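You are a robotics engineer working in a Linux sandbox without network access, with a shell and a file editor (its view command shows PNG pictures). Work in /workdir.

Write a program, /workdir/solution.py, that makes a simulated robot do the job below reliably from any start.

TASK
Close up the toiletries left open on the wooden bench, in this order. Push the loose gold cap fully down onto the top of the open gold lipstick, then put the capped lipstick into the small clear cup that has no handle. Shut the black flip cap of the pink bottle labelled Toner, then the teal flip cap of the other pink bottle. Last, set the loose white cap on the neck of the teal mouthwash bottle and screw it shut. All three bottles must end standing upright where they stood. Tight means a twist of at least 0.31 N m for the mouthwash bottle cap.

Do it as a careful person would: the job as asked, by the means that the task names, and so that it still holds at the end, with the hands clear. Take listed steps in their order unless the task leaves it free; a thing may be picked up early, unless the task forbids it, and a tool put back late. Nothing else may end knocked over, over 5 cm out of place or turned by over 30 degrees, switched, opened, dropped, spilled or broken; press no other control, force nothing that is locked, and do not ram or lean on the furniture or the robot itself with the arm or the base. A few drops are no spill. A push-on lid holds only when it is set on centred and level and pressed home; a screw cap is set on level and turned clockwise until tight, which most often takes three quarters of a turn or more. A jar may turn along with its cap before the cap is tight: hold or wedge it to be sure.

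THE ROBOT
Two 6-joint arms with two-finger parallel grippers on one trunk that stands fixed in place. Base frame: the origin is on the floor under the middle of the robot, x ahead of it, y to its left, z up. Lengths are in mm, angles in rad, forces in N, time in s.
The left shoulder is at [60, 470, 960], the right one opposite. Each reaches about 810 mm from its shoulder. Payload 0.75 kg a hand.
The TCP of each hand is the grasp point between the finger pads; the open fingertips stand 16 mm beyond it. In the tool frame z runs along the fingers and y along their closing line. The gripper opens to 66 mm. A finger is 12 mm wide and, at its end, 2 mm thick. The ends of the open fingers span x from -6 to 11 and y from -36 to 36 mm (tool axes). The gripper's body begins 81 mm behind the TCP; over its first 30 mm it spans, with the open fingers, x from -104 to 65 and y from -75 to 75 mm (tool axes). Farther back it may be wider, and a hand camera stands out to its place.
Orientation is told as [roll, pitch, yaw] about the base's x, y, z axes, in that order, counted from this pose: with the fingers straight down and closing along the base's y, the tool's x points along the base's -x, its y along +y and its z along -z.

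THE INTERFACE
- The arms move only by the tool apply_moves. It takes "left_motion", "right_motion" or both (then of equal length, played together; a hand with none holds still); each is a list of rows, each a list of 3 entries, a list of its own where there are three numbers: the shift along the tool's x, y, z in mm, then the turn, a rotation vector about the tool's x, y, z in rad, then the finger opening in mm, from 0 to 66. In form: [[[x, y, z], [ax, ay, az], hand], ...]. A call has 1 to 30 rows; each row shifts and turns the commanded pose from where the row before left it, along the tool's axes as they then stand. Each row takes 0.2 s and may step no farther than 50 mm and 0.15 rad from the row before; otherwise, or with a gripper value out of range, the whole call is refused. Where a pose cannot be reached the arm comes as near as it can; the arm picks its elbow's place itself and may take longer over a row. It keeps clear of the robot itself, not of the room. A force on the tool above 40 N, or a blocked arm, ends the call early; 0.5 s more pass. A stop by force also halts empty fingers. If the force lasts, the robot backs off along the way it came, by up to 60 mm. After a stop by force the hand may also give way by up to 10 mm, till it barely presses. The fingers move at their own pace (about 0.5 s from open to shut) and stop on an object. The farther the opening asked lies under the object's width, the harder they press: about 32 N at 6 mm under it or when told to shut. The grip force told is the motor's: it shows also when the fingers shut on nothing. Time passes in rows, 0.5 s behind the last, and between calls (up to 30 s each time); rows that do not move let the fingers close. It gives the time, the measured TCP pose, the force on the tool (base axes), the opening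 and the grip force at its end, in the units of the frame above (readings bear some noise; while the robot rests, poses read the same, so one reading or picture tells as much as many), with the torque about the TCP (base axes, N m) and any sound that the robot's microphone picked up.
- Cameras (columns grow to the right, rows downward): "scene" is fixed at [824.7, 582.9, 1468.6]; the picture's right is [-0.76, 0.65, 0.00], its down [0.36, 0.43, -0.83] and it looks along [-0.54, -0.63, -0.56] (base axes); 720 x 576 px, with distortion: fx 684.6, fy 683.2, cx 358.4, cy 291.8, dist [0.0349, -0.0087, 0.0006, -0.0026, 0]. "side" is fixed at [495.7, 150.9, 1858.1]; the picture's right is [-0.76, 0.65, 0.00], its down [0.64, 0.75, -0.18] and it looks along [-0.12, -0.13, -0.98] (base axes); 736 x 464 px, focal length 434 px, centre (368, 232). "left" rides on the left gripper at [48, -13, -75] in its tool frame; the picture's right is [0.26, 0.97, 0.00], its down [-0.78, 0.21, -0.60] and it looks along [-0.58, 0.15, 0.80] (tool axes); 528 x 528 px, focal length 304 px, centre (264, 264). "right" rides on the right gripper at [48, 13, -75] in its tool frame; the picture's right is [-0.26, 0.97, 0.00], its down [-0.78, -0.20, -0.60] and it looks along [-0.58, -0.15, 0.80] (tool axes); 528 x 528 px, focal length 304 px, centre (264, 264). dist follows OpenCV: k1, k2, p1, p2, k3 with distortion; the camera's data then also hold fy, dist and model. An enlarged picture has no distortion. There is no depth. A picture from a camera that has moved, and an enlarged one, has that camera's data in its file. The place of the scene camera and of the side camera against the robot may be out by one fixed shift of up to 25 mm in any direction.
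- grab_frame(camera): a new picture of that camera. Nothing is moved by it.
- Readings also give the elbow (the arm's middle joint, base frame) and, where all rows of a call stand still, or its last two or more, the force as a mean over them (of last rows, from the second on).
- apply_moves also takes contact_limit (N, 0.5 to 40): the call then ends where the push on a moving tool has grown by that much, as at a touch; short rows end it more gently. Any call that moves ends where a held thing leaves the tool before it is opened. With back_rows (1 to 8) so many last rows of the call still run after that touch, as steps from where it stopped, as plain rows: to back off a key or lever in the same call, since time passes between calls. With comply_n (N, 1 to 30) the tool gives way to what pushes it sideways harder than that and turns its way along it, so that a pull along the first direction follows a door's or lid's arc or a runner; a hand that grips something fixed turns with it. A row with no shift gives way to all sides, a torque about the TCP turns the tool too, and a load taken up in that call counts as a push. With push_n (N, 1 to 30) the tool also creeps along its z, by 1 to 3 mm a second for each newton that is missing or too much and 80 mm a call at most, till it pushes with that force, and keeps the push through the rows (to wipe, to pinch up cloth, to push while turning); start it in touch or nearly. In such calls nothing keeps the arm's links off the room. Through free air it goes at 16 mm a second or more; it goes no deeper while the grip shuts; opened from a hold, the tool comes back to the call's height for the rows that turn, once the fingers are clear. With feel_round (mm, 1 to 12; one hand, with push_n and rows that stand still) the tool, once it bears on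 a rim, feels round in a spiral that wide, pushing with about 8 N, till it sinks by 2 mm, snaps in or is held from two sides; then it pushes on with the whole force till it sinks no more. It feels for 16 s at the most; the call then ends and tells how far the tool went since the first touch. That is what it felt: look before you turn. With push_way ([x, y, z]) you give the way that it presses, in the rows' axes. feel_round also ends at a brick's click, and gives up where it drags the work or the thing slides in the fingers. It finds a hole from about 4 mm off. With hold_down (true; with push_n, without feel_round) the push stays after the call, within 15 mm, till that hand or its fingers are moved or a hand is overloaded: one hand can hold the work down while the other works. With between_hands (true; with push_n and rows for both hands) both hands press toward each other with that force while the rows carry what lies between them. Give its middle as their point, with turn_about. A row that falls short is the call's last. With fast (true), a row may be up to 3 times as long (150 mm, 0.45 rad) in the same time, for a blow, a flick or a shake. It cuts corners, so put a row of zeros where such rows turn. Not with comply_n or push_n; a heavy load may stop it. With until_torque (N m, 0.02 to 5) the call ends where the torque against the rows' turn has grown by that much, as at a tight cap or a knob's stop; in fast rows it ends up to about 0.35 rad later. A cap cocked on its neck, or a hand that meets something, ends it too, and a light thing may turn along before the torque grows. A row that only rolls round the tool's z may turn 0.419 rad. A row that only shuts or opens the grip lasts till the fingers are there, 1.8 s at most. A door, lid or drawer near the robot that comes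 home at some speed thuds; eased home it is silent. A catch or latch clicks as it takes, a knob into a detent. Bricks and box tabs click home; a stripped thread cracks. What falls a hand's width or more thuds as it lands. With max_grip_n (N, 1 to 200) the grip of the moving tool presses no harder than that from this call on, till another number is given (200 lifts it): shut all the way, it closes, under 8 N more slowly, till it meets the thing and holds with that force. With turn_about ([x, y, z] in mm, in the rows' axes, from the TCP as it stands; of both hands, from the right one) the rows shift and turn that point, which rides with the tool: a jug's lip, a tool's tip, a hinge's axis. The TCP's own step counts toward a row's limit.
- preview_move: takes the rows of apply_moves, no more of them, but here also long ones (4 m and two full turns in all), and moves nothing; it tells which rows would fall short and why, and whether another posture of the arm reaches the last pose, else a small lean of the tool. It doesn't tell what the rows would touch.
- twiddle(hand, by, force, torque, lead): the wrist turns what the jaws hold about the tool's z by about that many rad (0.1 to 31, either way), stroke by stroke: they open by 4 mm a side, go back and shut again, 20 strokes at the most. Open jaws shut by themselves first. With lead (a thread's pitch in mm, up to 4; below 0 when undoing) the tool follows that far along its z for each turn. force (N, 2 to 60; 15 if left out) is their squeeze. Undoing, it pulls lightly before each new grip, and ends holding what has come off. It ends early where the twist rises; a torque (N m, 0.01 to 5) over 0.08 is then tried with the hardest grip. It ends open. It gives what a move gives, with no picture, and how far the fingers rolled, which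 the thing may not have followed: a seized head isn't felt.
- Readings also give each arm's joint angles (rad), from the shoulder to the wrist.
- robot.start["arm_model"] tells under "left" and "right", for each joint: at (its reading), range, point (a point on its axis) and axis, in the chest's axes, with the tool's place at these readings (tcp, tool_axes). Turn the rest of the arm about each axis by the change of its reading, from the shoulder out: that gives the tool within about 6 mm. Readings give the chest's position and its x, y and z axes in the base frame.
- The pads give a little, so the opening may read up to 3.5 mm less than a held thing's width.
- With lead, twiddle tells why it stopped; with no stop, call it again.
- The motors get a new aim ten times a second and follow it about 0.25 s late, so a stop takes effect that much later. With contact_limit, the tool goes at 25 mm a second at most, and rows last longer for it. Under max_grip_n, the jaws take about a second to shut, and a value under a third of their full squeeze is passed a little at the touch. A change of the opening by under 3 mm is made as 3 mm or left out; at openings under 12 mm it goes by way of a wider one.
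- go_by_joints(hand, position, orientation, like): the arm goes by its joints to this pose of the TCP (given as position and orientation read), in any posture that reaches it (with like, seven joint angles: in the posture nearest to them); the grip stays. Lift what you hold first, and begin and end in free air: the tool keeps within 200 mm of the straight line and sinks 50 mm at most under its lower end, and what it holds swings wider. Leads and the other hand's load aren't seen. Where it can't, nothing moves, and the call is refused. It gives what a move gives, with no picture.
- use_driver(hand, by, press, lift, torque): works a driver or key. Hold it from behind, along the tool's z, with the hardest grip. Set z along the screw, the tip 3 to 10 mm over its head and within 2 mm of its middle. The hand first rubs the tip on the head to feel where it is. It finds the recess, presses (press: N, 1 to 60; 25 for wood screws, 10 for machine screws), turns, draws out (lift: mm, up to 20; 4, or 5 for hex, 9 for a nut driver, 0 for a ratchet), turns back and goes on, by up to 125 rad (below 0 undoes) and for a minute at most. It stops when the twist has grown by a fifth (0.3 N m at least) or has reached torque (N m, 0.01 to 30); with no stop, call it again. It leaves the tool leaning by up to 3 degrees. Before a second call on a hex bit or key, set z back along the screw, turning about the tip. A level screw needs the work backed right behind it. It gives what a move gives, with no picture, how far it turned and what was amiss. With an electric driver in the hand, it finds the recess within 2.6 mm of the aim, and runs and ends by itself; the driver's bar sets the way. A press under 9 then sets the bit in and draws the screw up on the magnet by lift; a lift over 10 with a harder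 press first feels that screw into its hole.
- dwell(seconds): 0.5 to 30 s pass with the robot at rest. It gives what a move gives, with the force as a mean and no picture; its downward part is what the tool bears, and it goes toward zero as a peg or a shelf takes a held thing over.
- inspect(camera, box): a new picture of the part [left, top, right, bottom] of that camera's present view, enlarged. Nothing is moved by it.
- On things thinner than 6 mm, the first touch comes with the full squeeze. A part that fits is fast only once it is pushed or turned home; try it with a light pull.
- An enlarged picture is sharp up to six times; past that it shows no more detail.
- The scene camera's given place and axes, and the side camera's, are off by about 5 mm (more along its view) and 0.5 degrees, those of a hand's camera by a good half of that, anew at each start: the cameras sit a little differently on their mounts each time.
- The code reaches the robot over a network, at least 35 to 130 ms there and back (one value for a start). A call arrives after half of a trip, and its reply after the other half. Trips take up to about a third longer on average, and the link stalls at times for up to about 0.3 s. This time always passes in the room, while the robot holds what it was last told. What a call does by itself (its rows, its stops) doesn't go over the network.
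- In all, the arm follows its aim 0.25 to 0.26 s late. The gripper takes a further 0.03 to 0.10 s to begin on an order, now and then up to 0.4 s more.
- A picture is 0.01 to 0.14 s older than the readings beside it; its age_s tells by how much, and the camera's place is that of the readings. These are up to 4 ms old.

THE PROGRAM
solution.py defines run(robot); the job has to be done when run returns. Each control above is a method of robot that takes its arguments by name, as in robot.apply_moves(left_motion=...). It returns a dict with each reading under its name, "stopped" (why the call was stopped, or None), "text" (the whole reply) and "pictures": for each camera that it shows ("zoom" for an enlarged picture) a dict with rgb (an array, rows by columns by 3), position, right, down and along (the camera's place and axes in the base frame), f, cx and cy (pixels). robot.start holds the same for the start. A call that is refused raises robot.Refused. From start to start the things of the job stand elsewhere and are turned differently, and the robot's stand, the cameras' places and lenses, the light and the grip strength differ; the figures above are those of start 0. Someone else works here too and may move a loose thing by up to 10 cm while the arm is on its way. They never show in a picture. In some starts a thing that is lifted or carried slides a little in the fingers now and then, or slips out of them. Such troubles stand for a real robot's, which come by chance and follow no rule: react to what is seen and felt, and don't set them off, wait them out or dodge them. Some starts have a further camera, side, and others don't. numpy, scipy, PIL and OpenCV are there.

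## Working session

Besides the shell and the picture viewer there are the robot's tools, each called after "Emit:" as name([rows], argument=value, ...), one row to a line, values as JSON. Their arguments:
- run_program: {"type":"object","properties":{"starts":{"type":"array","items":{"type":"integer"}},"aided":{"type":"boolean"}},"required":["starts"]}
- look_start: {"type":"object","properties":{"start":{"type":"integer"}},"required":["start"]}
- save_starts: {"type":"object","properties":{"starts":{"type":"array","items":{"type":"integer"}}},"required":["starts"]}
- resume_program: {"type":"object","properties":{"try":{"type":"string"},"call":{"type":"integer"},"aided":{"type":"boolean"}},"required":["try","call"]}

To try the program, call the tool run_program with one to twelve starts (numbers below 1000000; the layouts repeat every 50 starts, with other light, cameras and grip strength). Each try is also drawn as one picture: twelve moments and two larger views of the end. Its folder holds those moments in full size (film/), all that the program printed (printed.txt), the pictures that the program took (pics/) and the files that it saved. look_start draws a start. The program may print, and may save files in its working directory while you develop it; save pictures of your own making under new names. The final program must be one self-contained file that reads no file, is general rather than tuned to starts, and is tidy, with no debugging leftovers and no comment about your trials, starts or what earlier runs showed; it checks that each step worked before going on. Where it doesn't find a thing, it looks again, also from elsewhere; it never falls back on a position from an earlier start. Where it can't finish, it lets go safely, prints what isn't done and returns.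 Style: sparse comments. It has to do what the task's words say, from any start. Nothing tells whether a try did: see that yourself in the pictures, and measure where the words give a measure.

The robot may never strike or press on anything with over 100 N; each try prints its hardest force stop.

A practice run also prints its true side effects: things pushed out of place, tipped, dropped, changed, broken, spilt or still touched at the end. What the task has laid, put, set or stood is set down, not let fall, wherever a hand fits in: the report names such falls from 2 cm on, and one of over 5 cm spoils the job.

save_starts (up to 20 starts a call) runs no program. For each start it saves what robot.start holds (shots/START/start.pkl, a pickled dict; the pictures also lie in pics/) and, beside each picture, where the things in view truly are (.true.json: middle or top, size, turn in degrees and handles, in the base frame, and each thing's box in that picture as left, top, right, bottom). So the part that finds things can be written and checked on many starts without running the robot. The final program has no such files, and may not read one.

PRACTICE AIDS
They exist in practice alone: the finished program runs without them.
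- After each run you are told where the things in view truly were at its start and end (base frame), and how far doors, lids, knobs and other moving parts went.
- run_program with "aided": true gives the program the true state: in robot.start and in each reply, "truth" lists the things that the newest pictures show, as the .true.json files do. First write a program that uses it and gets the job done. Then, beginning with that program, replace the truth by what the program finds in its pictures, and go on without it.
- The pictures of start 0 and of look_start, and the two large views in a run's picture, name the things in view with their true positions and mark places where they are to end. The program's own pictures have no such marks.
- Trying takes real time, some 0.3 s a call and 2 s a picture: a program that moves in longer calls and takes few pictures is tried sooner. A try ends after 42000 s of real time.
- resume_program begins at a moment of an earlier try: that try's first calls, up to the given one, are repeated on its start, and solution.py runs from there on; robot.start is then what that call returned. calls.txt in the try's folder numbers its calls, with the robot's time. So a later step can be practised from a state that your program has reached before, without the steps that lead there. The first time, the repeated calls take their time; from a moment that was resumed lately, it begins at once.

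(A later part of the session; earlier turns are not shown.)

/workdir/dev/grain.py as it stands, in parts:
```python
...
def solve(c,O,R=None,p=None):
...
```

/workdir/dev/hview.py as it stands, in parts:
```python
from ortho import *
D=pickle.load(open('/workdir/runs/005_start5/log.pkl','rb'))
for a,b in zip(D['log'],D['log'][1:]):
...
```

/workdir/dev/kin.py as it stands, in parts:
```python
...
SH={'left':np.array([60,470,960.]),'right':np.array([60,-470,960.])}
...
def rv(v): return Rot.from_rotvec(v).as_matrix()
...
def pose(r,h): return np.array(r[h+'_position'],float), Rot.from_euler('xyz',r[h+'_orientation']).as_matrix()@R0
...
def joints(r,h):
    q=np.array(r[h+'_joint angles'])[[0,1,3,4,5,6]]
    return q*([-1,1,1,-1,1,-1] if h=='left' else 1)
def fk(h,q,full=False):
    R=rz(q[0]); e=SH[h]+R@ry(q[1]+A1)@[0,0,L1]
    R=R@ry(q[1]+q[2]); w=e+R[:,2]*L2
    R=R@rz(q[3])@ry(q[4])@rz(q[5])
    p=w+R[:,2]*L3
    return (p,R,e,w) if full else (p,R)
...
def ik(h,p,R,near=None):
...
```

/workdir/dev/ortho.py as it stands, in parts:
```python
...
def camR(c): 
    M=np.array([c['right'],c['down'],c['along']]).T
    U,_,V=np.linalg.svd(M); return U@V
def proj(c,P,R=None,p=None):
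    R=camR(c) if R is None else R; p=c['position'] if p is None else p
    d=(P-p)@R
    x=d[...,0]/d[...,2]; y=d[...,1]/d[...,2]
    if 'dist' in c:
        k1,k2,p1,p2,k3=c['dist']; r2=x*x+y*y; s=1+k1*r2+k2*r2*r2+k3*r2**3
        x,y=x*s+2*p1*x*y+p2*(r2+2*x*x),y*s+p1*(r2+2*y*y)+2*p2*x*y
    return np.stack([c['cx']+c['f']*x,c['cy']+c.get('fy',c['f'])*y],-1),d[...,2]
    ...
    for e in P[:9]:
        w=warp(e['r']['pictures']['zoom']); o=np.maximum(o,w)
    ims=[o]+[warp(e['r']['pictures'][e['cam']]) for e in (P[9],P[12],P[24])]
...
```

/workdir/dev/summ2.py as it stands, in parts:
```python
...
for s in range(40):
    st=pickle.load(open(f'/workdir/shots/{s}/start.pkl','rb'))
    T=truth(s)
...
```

View /tmp/m.png

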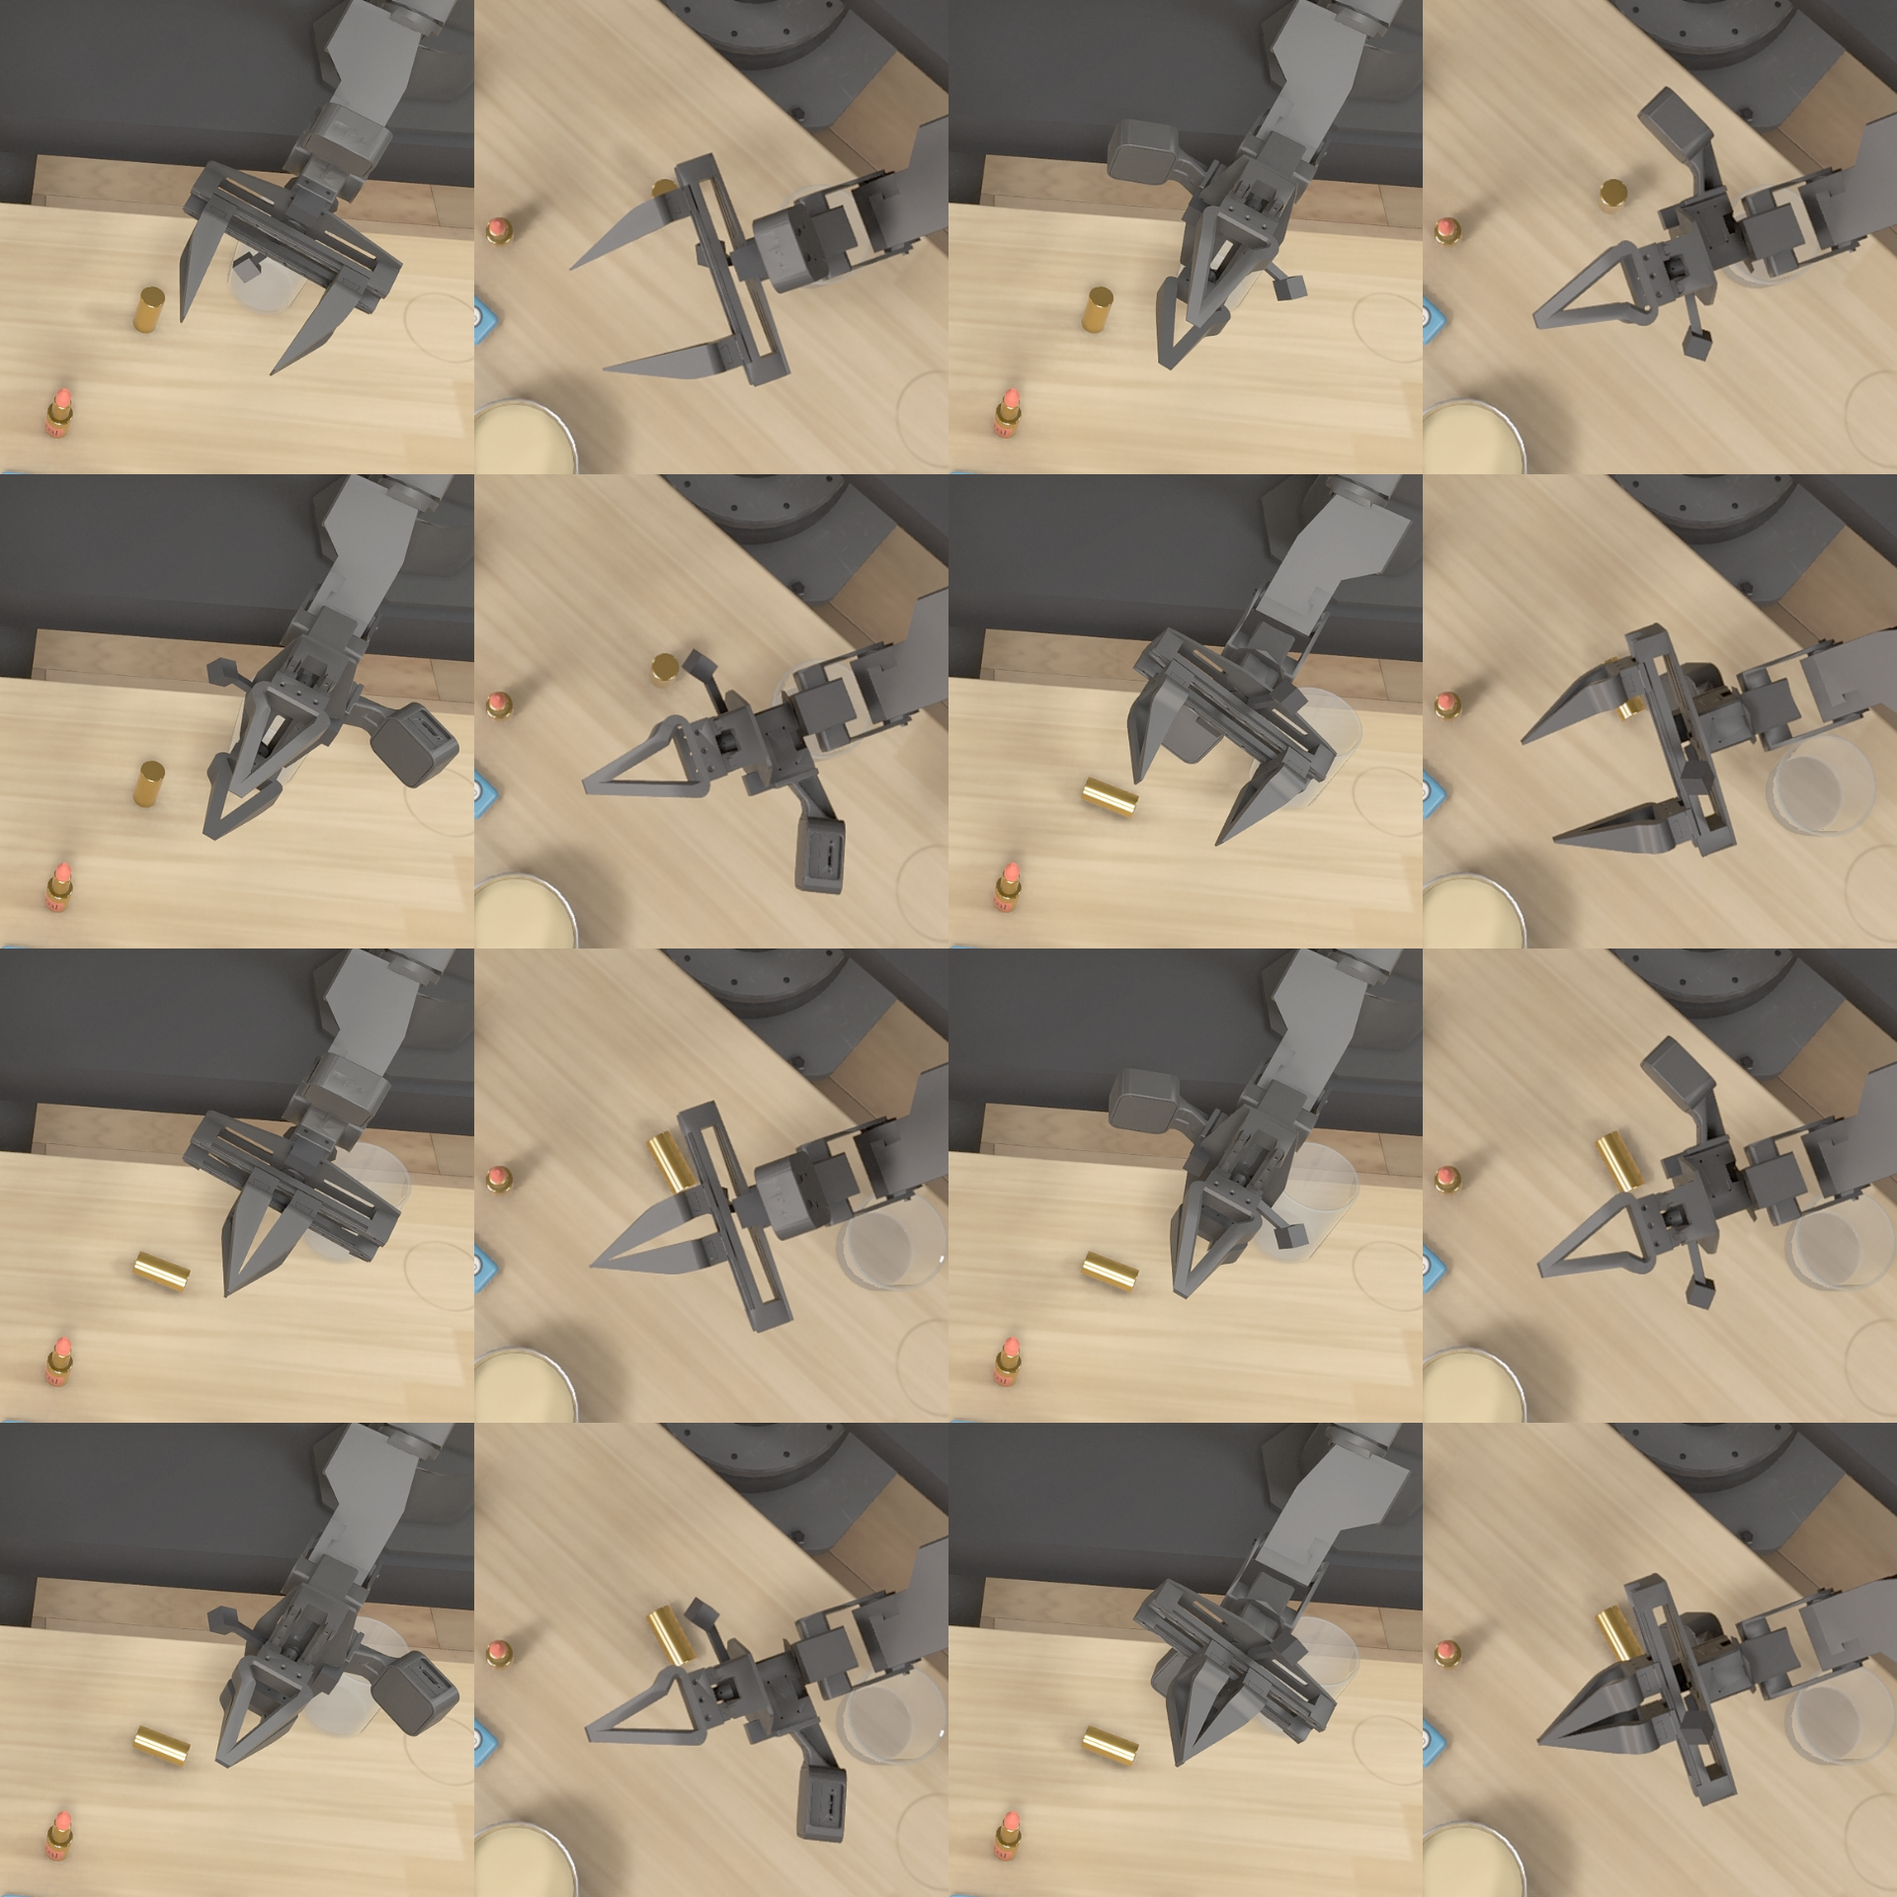

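View /tmp/m2.png

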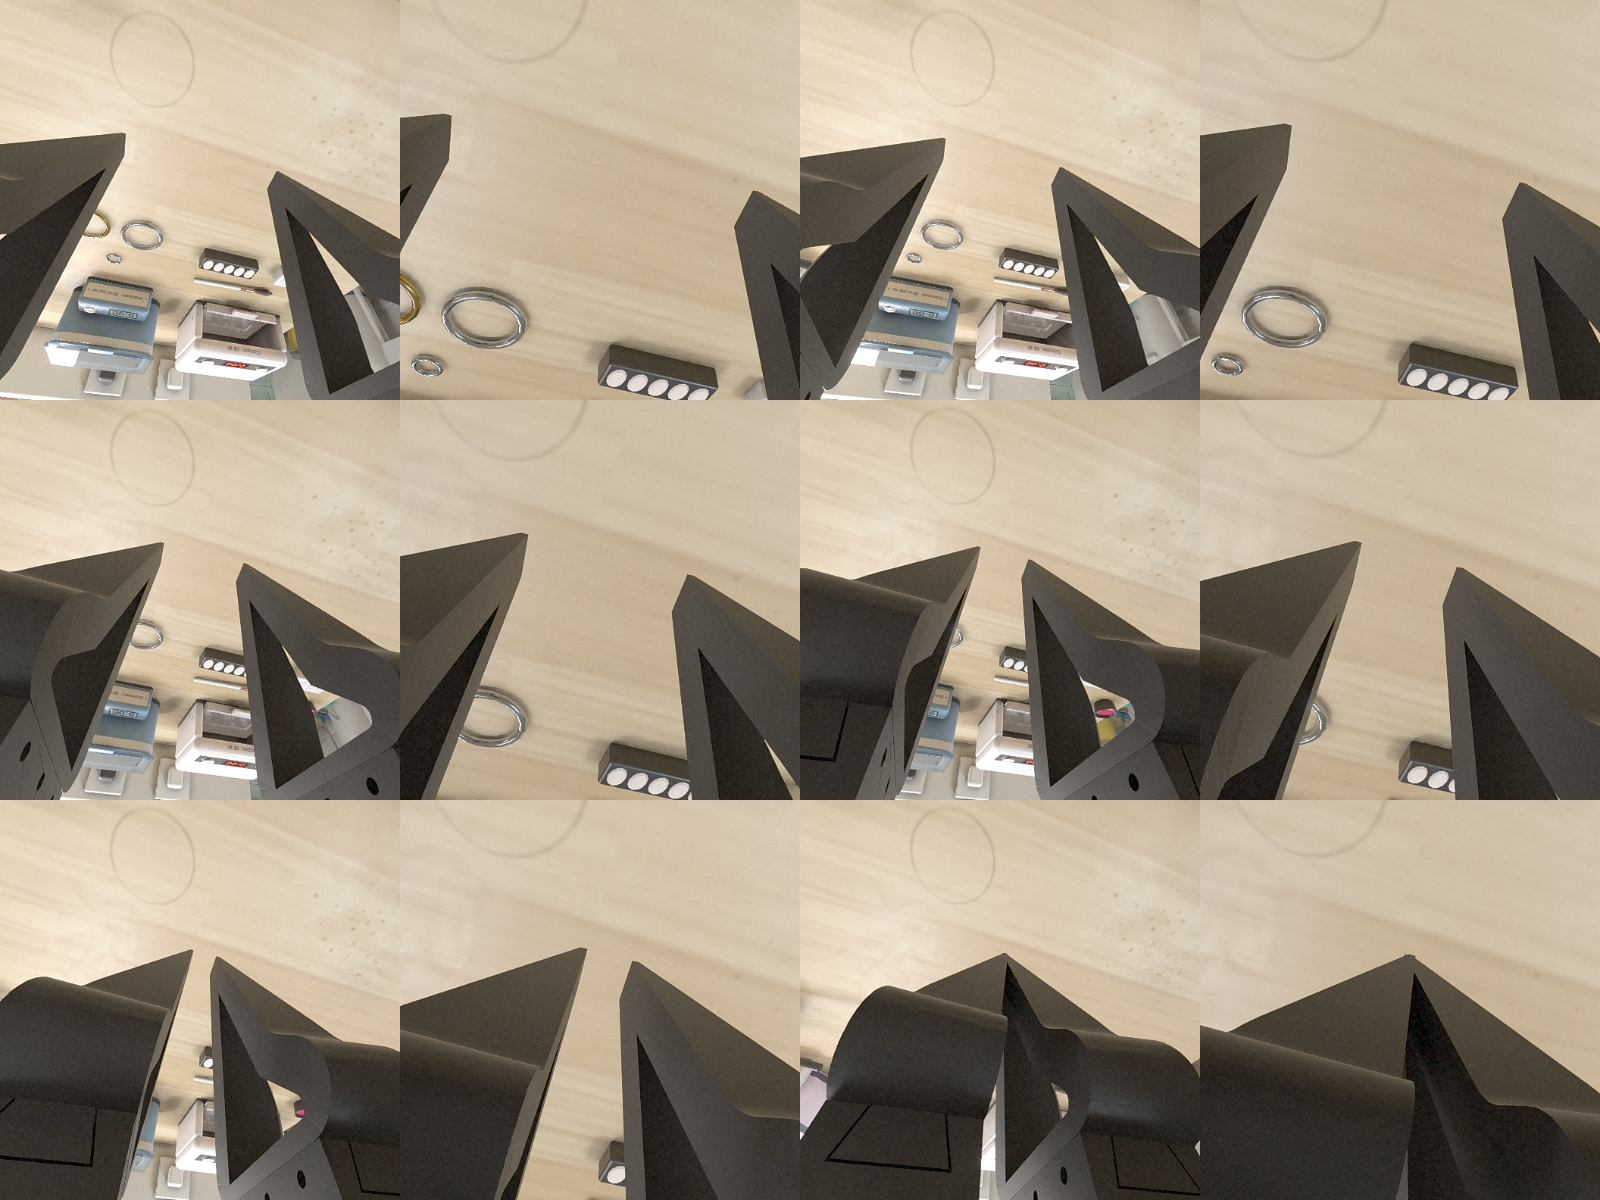

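```bash
cd /workdir; cat > dev/hview2.py <<'E'
from ortho import *
D=pickle.load(open('/workdir/runs/005_start5/log.pkl','rb'))
for a,b in zip(D['log'],D['log'][1:]):
    if b['tag']=='pic': b['r']={**a['r'],**b['r']}
P=[e for e in D['log'] if e['tag']=='pic'][24:]
ims=[]
off=np.radians([-0.06,-0.18,-0.79,-0.43,1.01,-3.72]); C=np.array([450,0,850])
for k,ax in ((3,1),(19,1),(23,0),(27,0)):
    e=P[k]; c=e['r']['pictures']['zoom']
    p,R=pose(e['r'],'left'); q=ik('left',p,R,joints(e['r'],'left')); p,R=fk('left',q+off)
    W=rv(np.radians([.19,.15,.44])); p=C+[-7.19,20.78,-7.12]+.995*W@(p-C); R=W@R
    s=3.; Z,A=np.meshgrid(np.arange(40,-270,-1/s),np.arange(-125,105,1/s))
    Pt=p+Z[...,None]*R[:,2]+A[...,None]*R[:,ax]
    uv,z=proj(c,Pt); im=cv2.remap(c['rgb'],uv[...,0].astype('f4'),uv[...,1].astype('f4'),1)[:,:,::-1]
    im=(255*(im/255.)**.6).astype('u1').copy()
    for z in range(40,-270,-20):
        x=int((40-z)*s); cv2.line(im,(x,0),(x,im.shape[0]),(0,0,255) if z==0 else (255,160,0),1); cv2.putText(im,str(z),(x+2,12),0,.45,(0,0,0),1)
    for a in range(-120,105,20):
        y=int((a+125)*s); cv2.line(im,(0,y),(im.shape[1],y),(0,0,255) if a==0 else (255,160,0),1); cv2.putText(im,str(a),(2,y-2),0,.45,(0,0,0),1)
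    ims.append(im)
cv2.imwrite('/tmp/m.png',np.vstack([np.hstack(ims[:2]),np.hstack(ims[2:])]))
E
cd dev; python3 hview2.py
```

```text
(no output)
```

View /tmp/m.png

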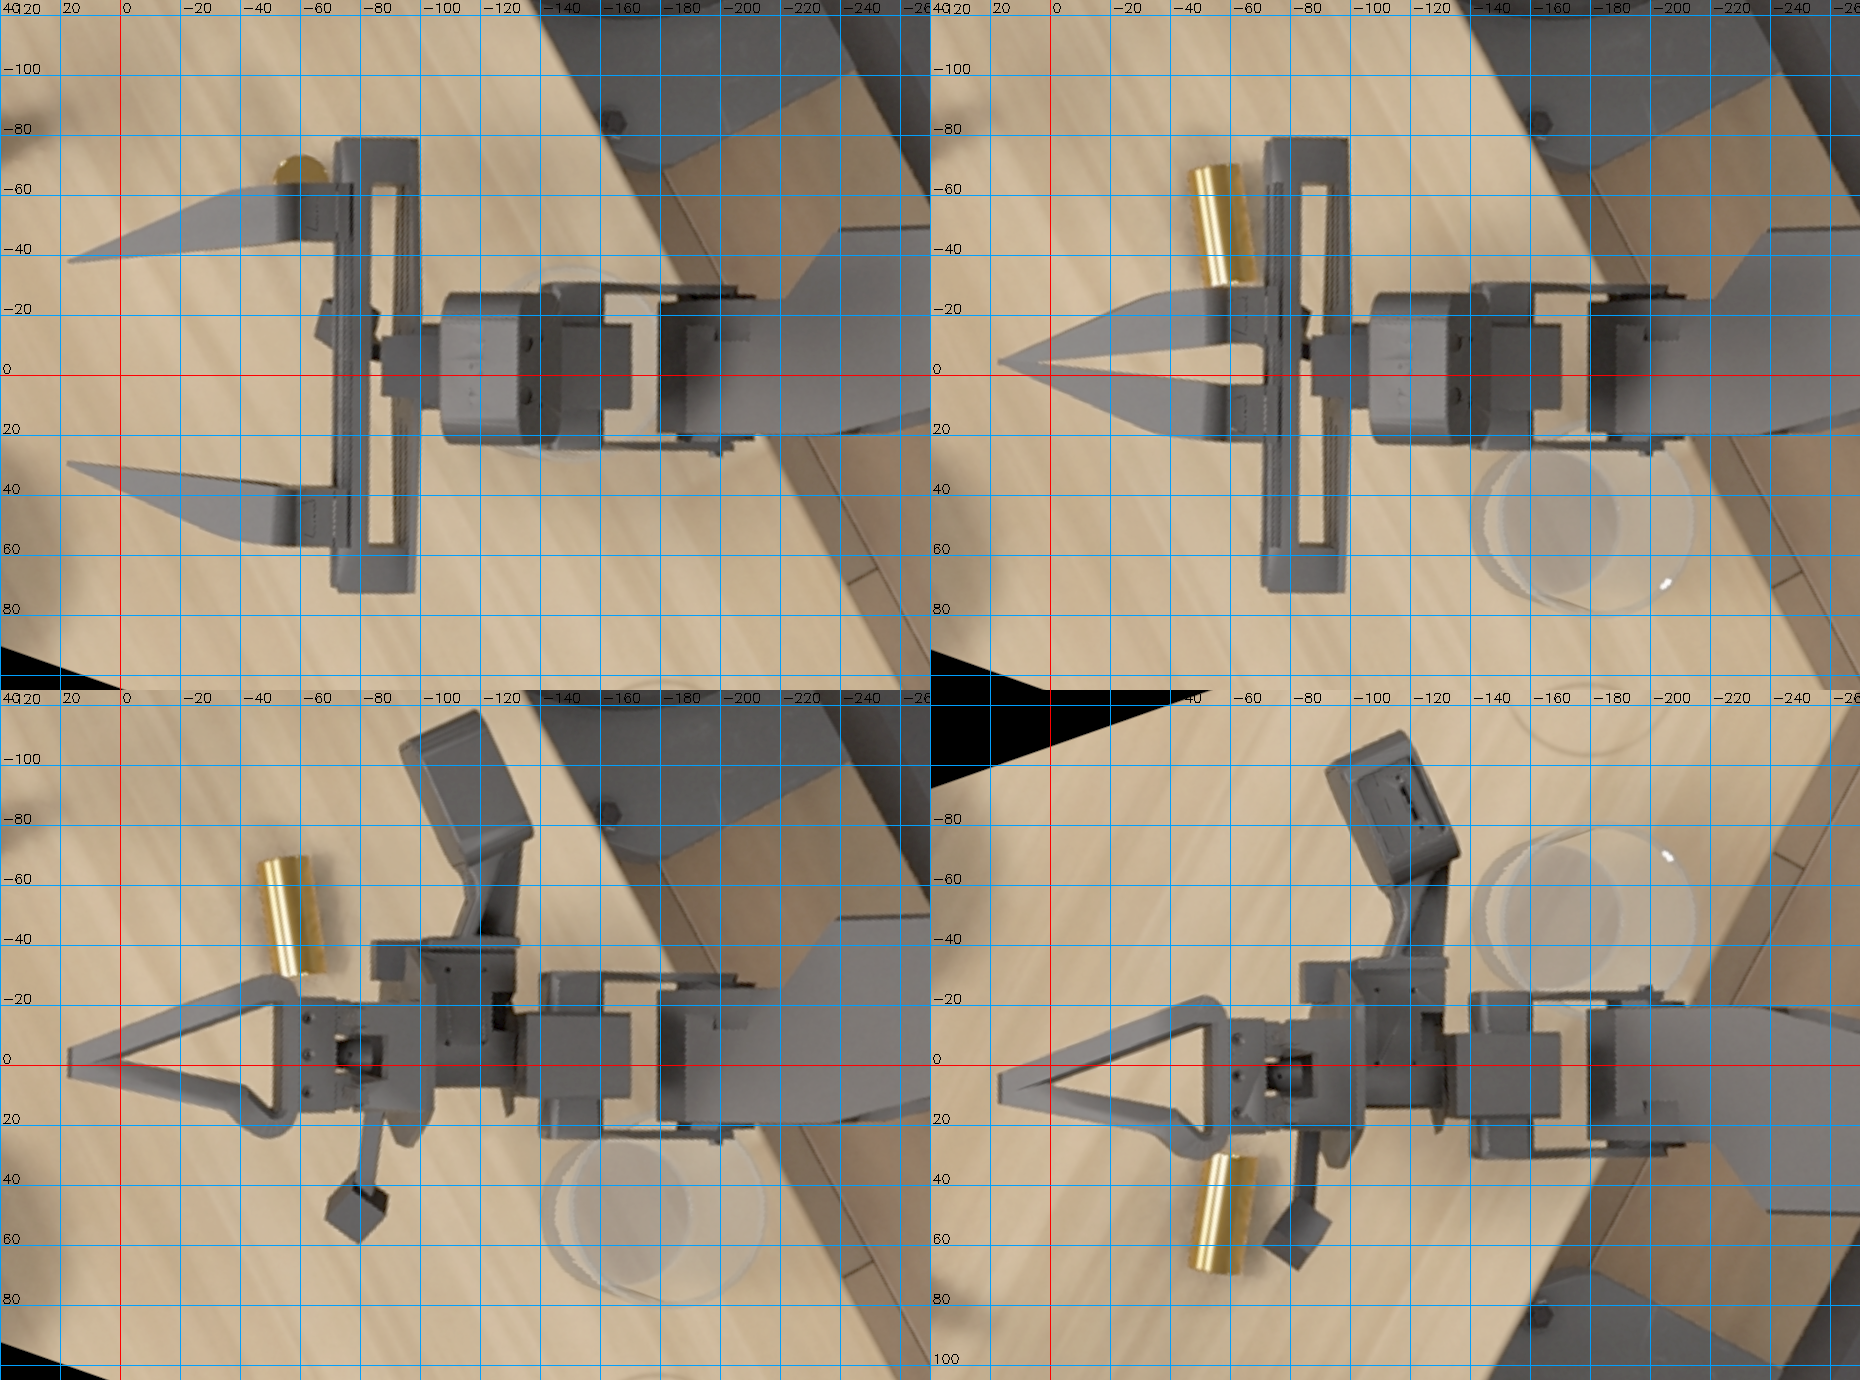

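```bash
cd /workdir/dev; cat > fing.py <<'E'
from ortho import *
from scipy.optimize import least_squares
import scipy.sparse as sp
np.set_printoptions(precision=2,suppress=True,linewidth=200)
V=[]  # (group, pic, opening)
M={h:[] for h in SH}
for s in range(40):
    st=pickle.load(open(f'/workdir/shots/{s}/start.pkl','rb'))
    for h in SH:
        c=st['pictures'][h]; p,R=pose(st,h); M[h].append((R.T@(c['position']-p),R.T@camR(c)))
        V.append([(s,h),c,st[h+'_opening']])
MP={h:np.mean([m[0] for m in M[h]],0) for h in SH}; MR={h:Rot.from_matrix([m[1] for m in M[h]]).mean().as_matrix() for h in SH}
for h in SH: print(h,MP[h],np.std([m[0] for m in M[h]],0),MR[h].T.round(4).tolist())
D=pickle.load(open('/workdir/runs/005_start5/log.pkl','rb'))
for a,b in zip(D['log'],D['log'][1:]):
    if b['tag']=='pic': b['r']={**a['r'],**b['r']}
for e in [e for e in D['log'] if e['tag']=='pic'][:24]:
    h=e['cam']; o=e['r'][h+'_opening']
    if o>15: V.append([(5,h),list(e['r']['pictures'].values())[0],o])
print([v[2] for v in V[80:]])
groups=sorted({v[0] for v in V})
def lines(g,o):
    a0=np.array([g[0],g[1],g[2]]); a1=np.array([g[3],g[4],-20.]); b0=np.array([g[5],g[6],g[2]]); b1=np.array([g[7],g[8],-20.]); c0=np.array([g[0],g[6],g[2]])
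    out=[]
    for s in (1,-1):
        f=lambda P:(P+[0,o/2,0])*[1,s,1]
        for A,B,n in ((a0,a1,10),(b0,b1,10),(c0,b0,4)):
            t=np.linspace(.15,.85,n)[:,None]
            out.append(np.c_[f(A)+t*(f(B)-f(A)),np.tile((f(B)-f(A))/np.linalg.norm(B-A),(n,1))])
    return np.vstack(out)
g0=np.array([7.5,1.5,16.5,15,18,-2.5,0,-16,3.6])
def pr(v,P,m):
    h=v[0][1]; return proj(v[1],P,MR[h]@rv(np.radians(m[3:])),MP[h]+m[:3])[0]
mount={k:np.zeros(6) for k in groups}; g=g0.copy()
def edges(v,rng):
    L=lines(g,v[2]); m=mount[v[0]]; a=pr(v,L[:,:3],m); t=pr(v,L[:,:3]+L[:,3:]*.1,m)-a; t/=np.linalg.norm(t,axis=1)[:,None]; n=t[:,::-1]*[1,-1]
    k=v[1]['f']/304; s=np.arange(-rng*k,rng*k+.1,.5)
    im=cv2.GaussianBlur(v[1]['rgb'].astype('f4').mean(2),(0,0),.7)
    S=a[:,None]+n[:,None]*s[None,:,None]-.5
    I=cv2.remap(im,S[...,0].astype('f4'),S[...,1].astype('f4'),cv2.INTER_CUBIC,borderMode=cv2.BORDER_REPLICATE)
    d=np.abs(np.gradient(I,axis=1)); i=d[:,1:-1].argmax(1)+1; ar=np.arange(len(i))
    l,c,r=d[ar,i-1],d[ar,i],d[ar,i+1]; off=s[i]+.5*np.clip(.5*(l-r)/np.minimum(l-2*c+r,-1e-6),-1,1)
    H,W=im.shape; ok=(c>5)&(a.min(1)>5)&(a[:,0]<W-5)&(a[:,1]<H-5)
    return a+n*off[:,None],n/k,ok
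def along(h): return MR[h][:,2]
def prior(h,m): 
    d=MR[h].T@m[:3]; return np.r_[d/[2,2,4],m[3:]/.25]
def res(v,E,g,m): return ((pr(v,lines(g,v[2])[:,:3],m)-E[0])*E[1]).sum(1)*E[2]/.2
for it,rng in enumerate((22,10,5,3,2,2)):
    EE=[edges(v,rng) for v in V]
    def f(x):
        mm=x[9:].reshape(-1,6)
        r=np.concatenate([res(v,E,x[:9],mm[groups.index(v[0])]) for v,E in zip(V,EE)]); sc=rng/.8
        return np.concatenate([np.sign(r)*np.sqrt(2*np.log1p((r/sc)**2))*sc/(1 if it>1 else 3)]+[prior(k[1],m) for k,m in zip(groups,mm)]+[(x[:9]-g0)/3])
    x=np.r_[g,np.concatenate([mount[k] for k in groups])]
    S=sp.lil_matrix((len(f(x)),len(x))); S[:,:9]=1
    for i,v in enumerate(V): j=groups.index(v[0]); S[48*i:48*i+48,9+6*j:15+6*j]=1
    for j in range(len(groups)): S[48*len(V)+6*j:48*len(V)+6*j+6,9+6*j:15+6*j]=1
    from scipy.optimize._numdiff import approx_derivative
    for k in range(6):
        J=approx_derivative(f,x,sparsity=S,method='2-point',abs_step=1e-4).toarray(); x=x-np.linalg.solve(J.T@J,J.T@f(x))
    g=x[:9]; mm=x[9:].reshape(-1,6); mount=dict(zip(groups,mm))
    r=np.concatenate([res(v,E,g,mount[v[0]])[E[2]] for v,E in zip(V,EE)])*.2
    print(g,'mad px',np.median(abs(r)),'mount mean',mm.mean(0),'sd',np.std([MR[k[1]].T@m[:3] for k,m in mount.items()],0),mm[:,3:].std(0))
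print(mount[5,'left'],mount[5,'right'],mount[0,'left'],mount[0,'right'])
for v,E in list(zip(V,EE))[80:88]: print(v[2],v[1]['f'],(res(v,E,g,mount[v[0]])*.2).round(1))
E
python3 fing.py
```

```text
left [ 48.25 -12.72 -74.72] [0.27 0.2  0.16] [[0.2559, 0.9667, -0.0001], [-0.7758, 0.2053, -0.5967], [-0.5768, 0.1527, 0.8025]]
right [ 48.24  12.72 -75.52] [0.21 0.2  0.24] [[-0.2562, 0.9666, 0.0], [-0.7758, -0.2056, -0.5965], [-0.5766, -0.1528, 0.8026]]
[66.0, 66.0, 50.0, 50.0, 35.0, 35.0, 21.1, 21.1, 66.0, 66.0, 50.0, 50.0, 35.0, 35.0, 21.1, 21.1]
[-14.76   2.75  46.4   -1.15  31.41 -24.52   0.14 -48.47   6.46] mad px 0.7332580179928154 mount mean [-19.49  -3.8   42.73  -0.14   0.33   0.14] sd [24.94 25.35 57.58] [1.25 2.36 1.61]
[  3.01   1.77  18.32  11.39  16.56  -6.83  -0.03 -19.46   3.37] mad px 0.14881375719359013 mount mean [-1.76 -0.32  4.08  0.04  0.02  0.  ] sd [ 7.75 13.47 23.92] [0.59 0.48 0.62]
[  6.22   2.25  14.81  13.38  16.9   -3.43  -0.11 -15.84   3.25] mad px 0.08706927895252707 mount mean [ 0.09 -0.98  0.18 -0.03 -0.11  0.04] sd [ 7.35 15.76 17.54] [0.67 0.55 0.69]
[  4.65   2.21  15.53  12.01  17.18  -5.    -0.13 -17.57   3.3 ] mad px 0.07389327308330818 mount mean [ 0.53 -1.25 -0.41 -0.   -0.05 -0.01] sd [ 6.7  11.75 14.55] [0.41 0.46 0.38]
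[  4.63   2.22  15.81  12.05  17.3   -5.03  -0.13 -17.71   3.34] mad px 0.07281322931355938 mount mean [ 0.69 -1.28 -0.4   0.   -0.09  0.02] sd [ 6.69 11.58 13.76] [0.41 0.39 0.36]
[  4.04   2.24  15.76  11.45  17.31  -5.61  -0.12 -18.3    3.34] mad px 0.07276938102795288 mount mean [ 0.7  -1.38 -0.47 -0.   -0.08  0.01] sd [ 6.81 12.11 12.24] [0.4  0.34 0.36]
[-3.47  0.1   0.98 -0.16 -0.17 -0.13] [-7.52 -0.03  8.81 -0.01  0.27  0.05] [-4.92 -1.97 -2.75 -0.02  0.13 -0.  ] [-4.11 -1.92  0.31 -0.25 -0.02 -0.09]
66.0 303.6 [ 0.1 -0.  -0.2 -0.2 -0.2 -0.1 -0.2  0.   0.   0.   0.1  0.   0.  -0.1  0.  -0.   0.1  0.  -0.1 -0.  -0.  -0.1  0.1  0.   0.1  0.3  0.1 -0.  -0.1 -0.1 -0.1 -0.1 -0.1  0.1 -0.1 -0.1  0.  -0.   0.1
 -0.1  0.  -0.1  0.1 -0.1  0.1  0.3  0.1 -0.1]
66.0 607.3 [-0.2 -0.1 -0.   0.  -0.   0.   0.   0.   0.  -0.   0.2  0.1  0.1  0.1  0.1  0.2  0.   0.1  0.   0.2  0.2  0.1  0.1  0.1  0.3  0.3  0.   0.   0.   0.  -0.  -0.  -0.  -0.  -0.2 -0.1 -0.1 -0.1 -0.2
 -0.2 -0.   0.  -0.  -0.   0.1  0.   0.  -0. ]
50.0 303.6 [ 0.  -0.  -0.  -0.  -0.1  0.1 -0.   0.2  0.  -0.   0.   0.  -0.1 -0.1  0.   0.1 -0.3 -0.1 -0.1 -0.2 -0.1 -0.  -0.1 -0.1  0.   0.1  0.2  0.  -0.2 -0.   0.1  0.1 -0.  -0.2  0.1  0.  -0.   0.2  0.
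  0.   0.   0.2  0.2  0.1  0.2  0.3  0.1 -0.1]
50.0 607.3 [-0.1 -0.1 -0.1 -0.1 -0.  -0.  -0.   0.   0.   0.   0.   0.1  0.2  0.   0.1 -0.   0.1 -0.  -0.1 -0.1  0.   0.   0.1  0.   0.2  0.1  0.1  0.1  0.2  0.1  0.   0.   0.  -0.  -0.1 -0.1 -0.  -0.1 -0.
 -0.   0.  -0.1  0.1 -0.   0.2 -0.  -0.  -0.2]
35.0 303.6 [ 0.1 -0.1  0.  -0.   0.   0.2  0.1 -0.   0.   0.1 -0.1 -0.1  0.   0.1 -0.1 -0.1 -0.2 -0.2 -0.3 -0.2 -0.1 -0.1 -0.1 -0.2 -0.   0.   0.  -0.1 -0.1  0.2 -0.1  0.1  0.1  0.1  0.   0.2  0.1 -0.1  0.2
  0.2  0.2  0.2 -0.   0.3  0.1  0.1  0.  -0.1]
35.0 607.3 [-0.  -0.1 -0.   0.  -0.  -0.  -0.1 -0.  -0.  -0.   0.2  0.   0.   0.1  0.  -0.1 -0.1 -0.1 -0.2 -0.2  0.  -0.   0.1  0.   0.   0.1  0.2  0.   0.   0.2  0.2  0.1  0.2  0.  -0.1 -0.  -0.   0.   0.
  0.1  0.1  0.1  0.   0.2  0.1  0.  -0.  -0.1]
21.1 303.6 [ 0.1  0.2  0.2  0.2  0.2  0.   0.2  0.2  0.1  0.1  0.1  0.1  0.  -0.  -0.  -0.2  0.  -0.3 -0.1 -0.1  0.1 -0.1  0.   0.1 -0.3 -0.2 -0.2 -0.2 -0.1 -0.1 -0.2 -0.1 -0.1  0.  -0.2  0.  -0.1  0.  -0.
  0.1  0.2  0.1 -0.2  0.   0.1  0.2 -0.1 -0.3]
21.1 607.3 [ 0.1  0.1  0.1  0.1  0.   0.   0.1  0.   0.1  0.1  0.1  0.1  0.   0.1  0.   0.1  0.  -0.1 -0.2 -0.1  0.2  0.2  0.1  0.1 -0.2 -0.1 -0.2 -0.1 -0.1 -0.   0.1  0.1  0.1  0.1 -0.2 -0.1 -0.1 -0.1 -0.1
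 -0.   0.   0.1  0.1  0.1  0.  -0.1 -0.1 -0.3]
```

```bash
cd /workdir/dev; python3 - <<'E'
s=open('fing.py').read()
s=s.replace("g0=np.array([7.5,1.5,16.5,15,18,-2.5,0,-16,3.6])","g0=np.array([7.3,2.2,16,14.5,17.3,-2.3,-.12,-15,3.3])")
s=s.replace("def along(h)","""POL=np.repeat([1,-1,-1,-1,1,1],[10,10,4,10,10,4])
def coarse(v):
    h=v[0][1]; im=np.log(cv2.GaussianBlur(v[1]['rgb'].astype('f4').mean(2),(0,0),1.5)+15)
    L=lines(g,v[2]); a=pr(v,L[:,:3],np.zeros(6)); t=pr(v,L[:,:3]+L[:,3:]*.1,np.zeros(6))-a; t/=np.linalg.norm(t,axis=1)[:,None]; n=t[:,::-1]*[1,-1]*POL[:,None]
    D=np.stack(np.meshgrid(np.arange(-7,7.1,.7),np.arange(-7,7.1,.7),np.arange(-14,14.1,2)),-1).reshape(-1,3)@MR[h].T
    A=proj(v[1],L[None,:,:3]-D[:,None],MR[h],MP[h])[0]
    S=lambda A:cv2.remap(im,A[...,0].astype('f4'),A[...,1].astype('f4'),1,borderMode=cv2.BORDER_REPLICATE)
    c=np.clip(S(A+2*n)-S(A-2*n),-.8,.8); i=c.mean(1).argmax()
    if v[0][0]==0: print(c[i].round(1))
    return np.r_[D[i],0,0,0]
for v in V[:80]: mount[v[0]]=coarse(v)
def along(h)""")
s=s.replace("(22,10,5,3,2,2)","(5,4,3,2,2)").replace("(x[:9]-g0)/3]","(x[:9]-g0)/3]")
s=s.replace("for v,E in list(zip(V,EE))[80:88]","for h in SH: print(h,np.mean([m for k,m in mount.items() if k[1]==h],0))\nfor v,E in list(zip(V,EE))[80:80]")
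open('fing.py','w').write(s)
E
python3 fing.py
```

```text
left [ 48.25 -12.72 -74.72] [0.27 0.2  0.16] [[0.2559, 0.9667, -0.0001], [-0.7758, 0.2053, -0.5967], [-0.5768, 0.1527, 0.8025]]
right [ 48.24  12.72 -75.52] [0.21 0.2  0.24] [[-0.2562, 0.9666, 0.0], [-0.7758, -0.2056, -0.5965], [-0.5766, -0.1528, 0.8026]]
[66.0, 66.0, 50.0, 50.0, 35.0, 35.0, 21.1, 21.1, 66.0, 66.0, 50.0, 50.0, 35.0, 35.0, 21.1, 21.1]
[0.8 0.8 0.8 0.8 0.8 0.8 0.8 0.8 0.8 0.8 0.8 0.8 0.8 0.8 0.8 0.8 0.8 0.8 0.8 0.8 0.8 0.8 0.8 0.8 0.8 0.8 0.8 0.8 0.8 0.8 0.8 0.8 0.8 0.8 0.8 0.8 0.8 0.8 0.8 0.8 0.8 0.8 0.8 0.8 0.8 0.8 0.8 0.8]
[0.8 0.8 0.8 0.8 0.8 0.8 0.8 0.8 0.8 0.6 0.8 0.8 0.8 0.8 0.8 0.8 0.8 0.8 0.8 0.8 0.8 0.8 0.8 0.8 0.8 0.8 0.8 0.8 0.8 0.8 0.8 0.8 0.8 0.8 0.8 0.8 0.8 0.8 0.8 0.8 0.8 0.8 0.8 0.8 0.8 0.8 0.8 0.8]
[  8.78   2.33  14.5   15.89  16.86  -0.82  -0.11 -13.07   3.19] mad px 0.08730103874730151 mount mean [-0.19  0.24  0.3  -0.01 -0.02  0.07] sd [1.88 1.69 4.66] [0.14 0.15 0.38]
[  8.86   2.37  14.46  15.99  16.69  -0.74  -0.11 -12.92   3.16] mad px 0.07707471536640821 mount mean [-0.07  0.16  0.08 -0.   -0.02  0.05] sd [1.82 1.67 4.33] [0.12 0.15 0.32]
[  9.07   2.29  14.56  16.23  16.7   -0.54  -0.12 -12.85   3.21] mad px 0.0727037975862605 mount mean [ 0.17  0.14  0.07 -0.03 -0.03  0.03] sd [1.82 1.69 4.14] [0.15 0.24 0.31]
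[  9.33   2.29  14.48  16.47  16.64  -0.3   -0.12 -12.55   3.2 ] mad px 0.07217734252707844 mount mean [ 0.44  0.11 -0.09 -0.03 -0.04  0.01] sd [1.82 1.72 4.18] [0.15 0.29 0.29]
[  9.49   2.28  13.99  16.53  16.43  -0.14  -0.12 -12.22   3.15] mad px 0.07138521008501236 mount mean [ 0.47  0.27 -0.24 -0.03 -0.05  0.04] sd [2.08 1.74 5.01] [0.15 0.29 0.33]
[ 1.83  0.08 -0.89 -0.06 -0.14 -0.12] [-2.2  -0.02  6.96  0.08  0.24  0.05] [ 0.45 -1.97 -4.55  0.03  0.13  0.  ] [ 1.29 -1.93 -1.5  -0.22 -0.02 -0.09]
left [ 0.7   0.23 -0.99 -0.03  0.1  -0.05]
right [ 0.25  0.3   0.52 -0.03 -0.19  0.12]
```

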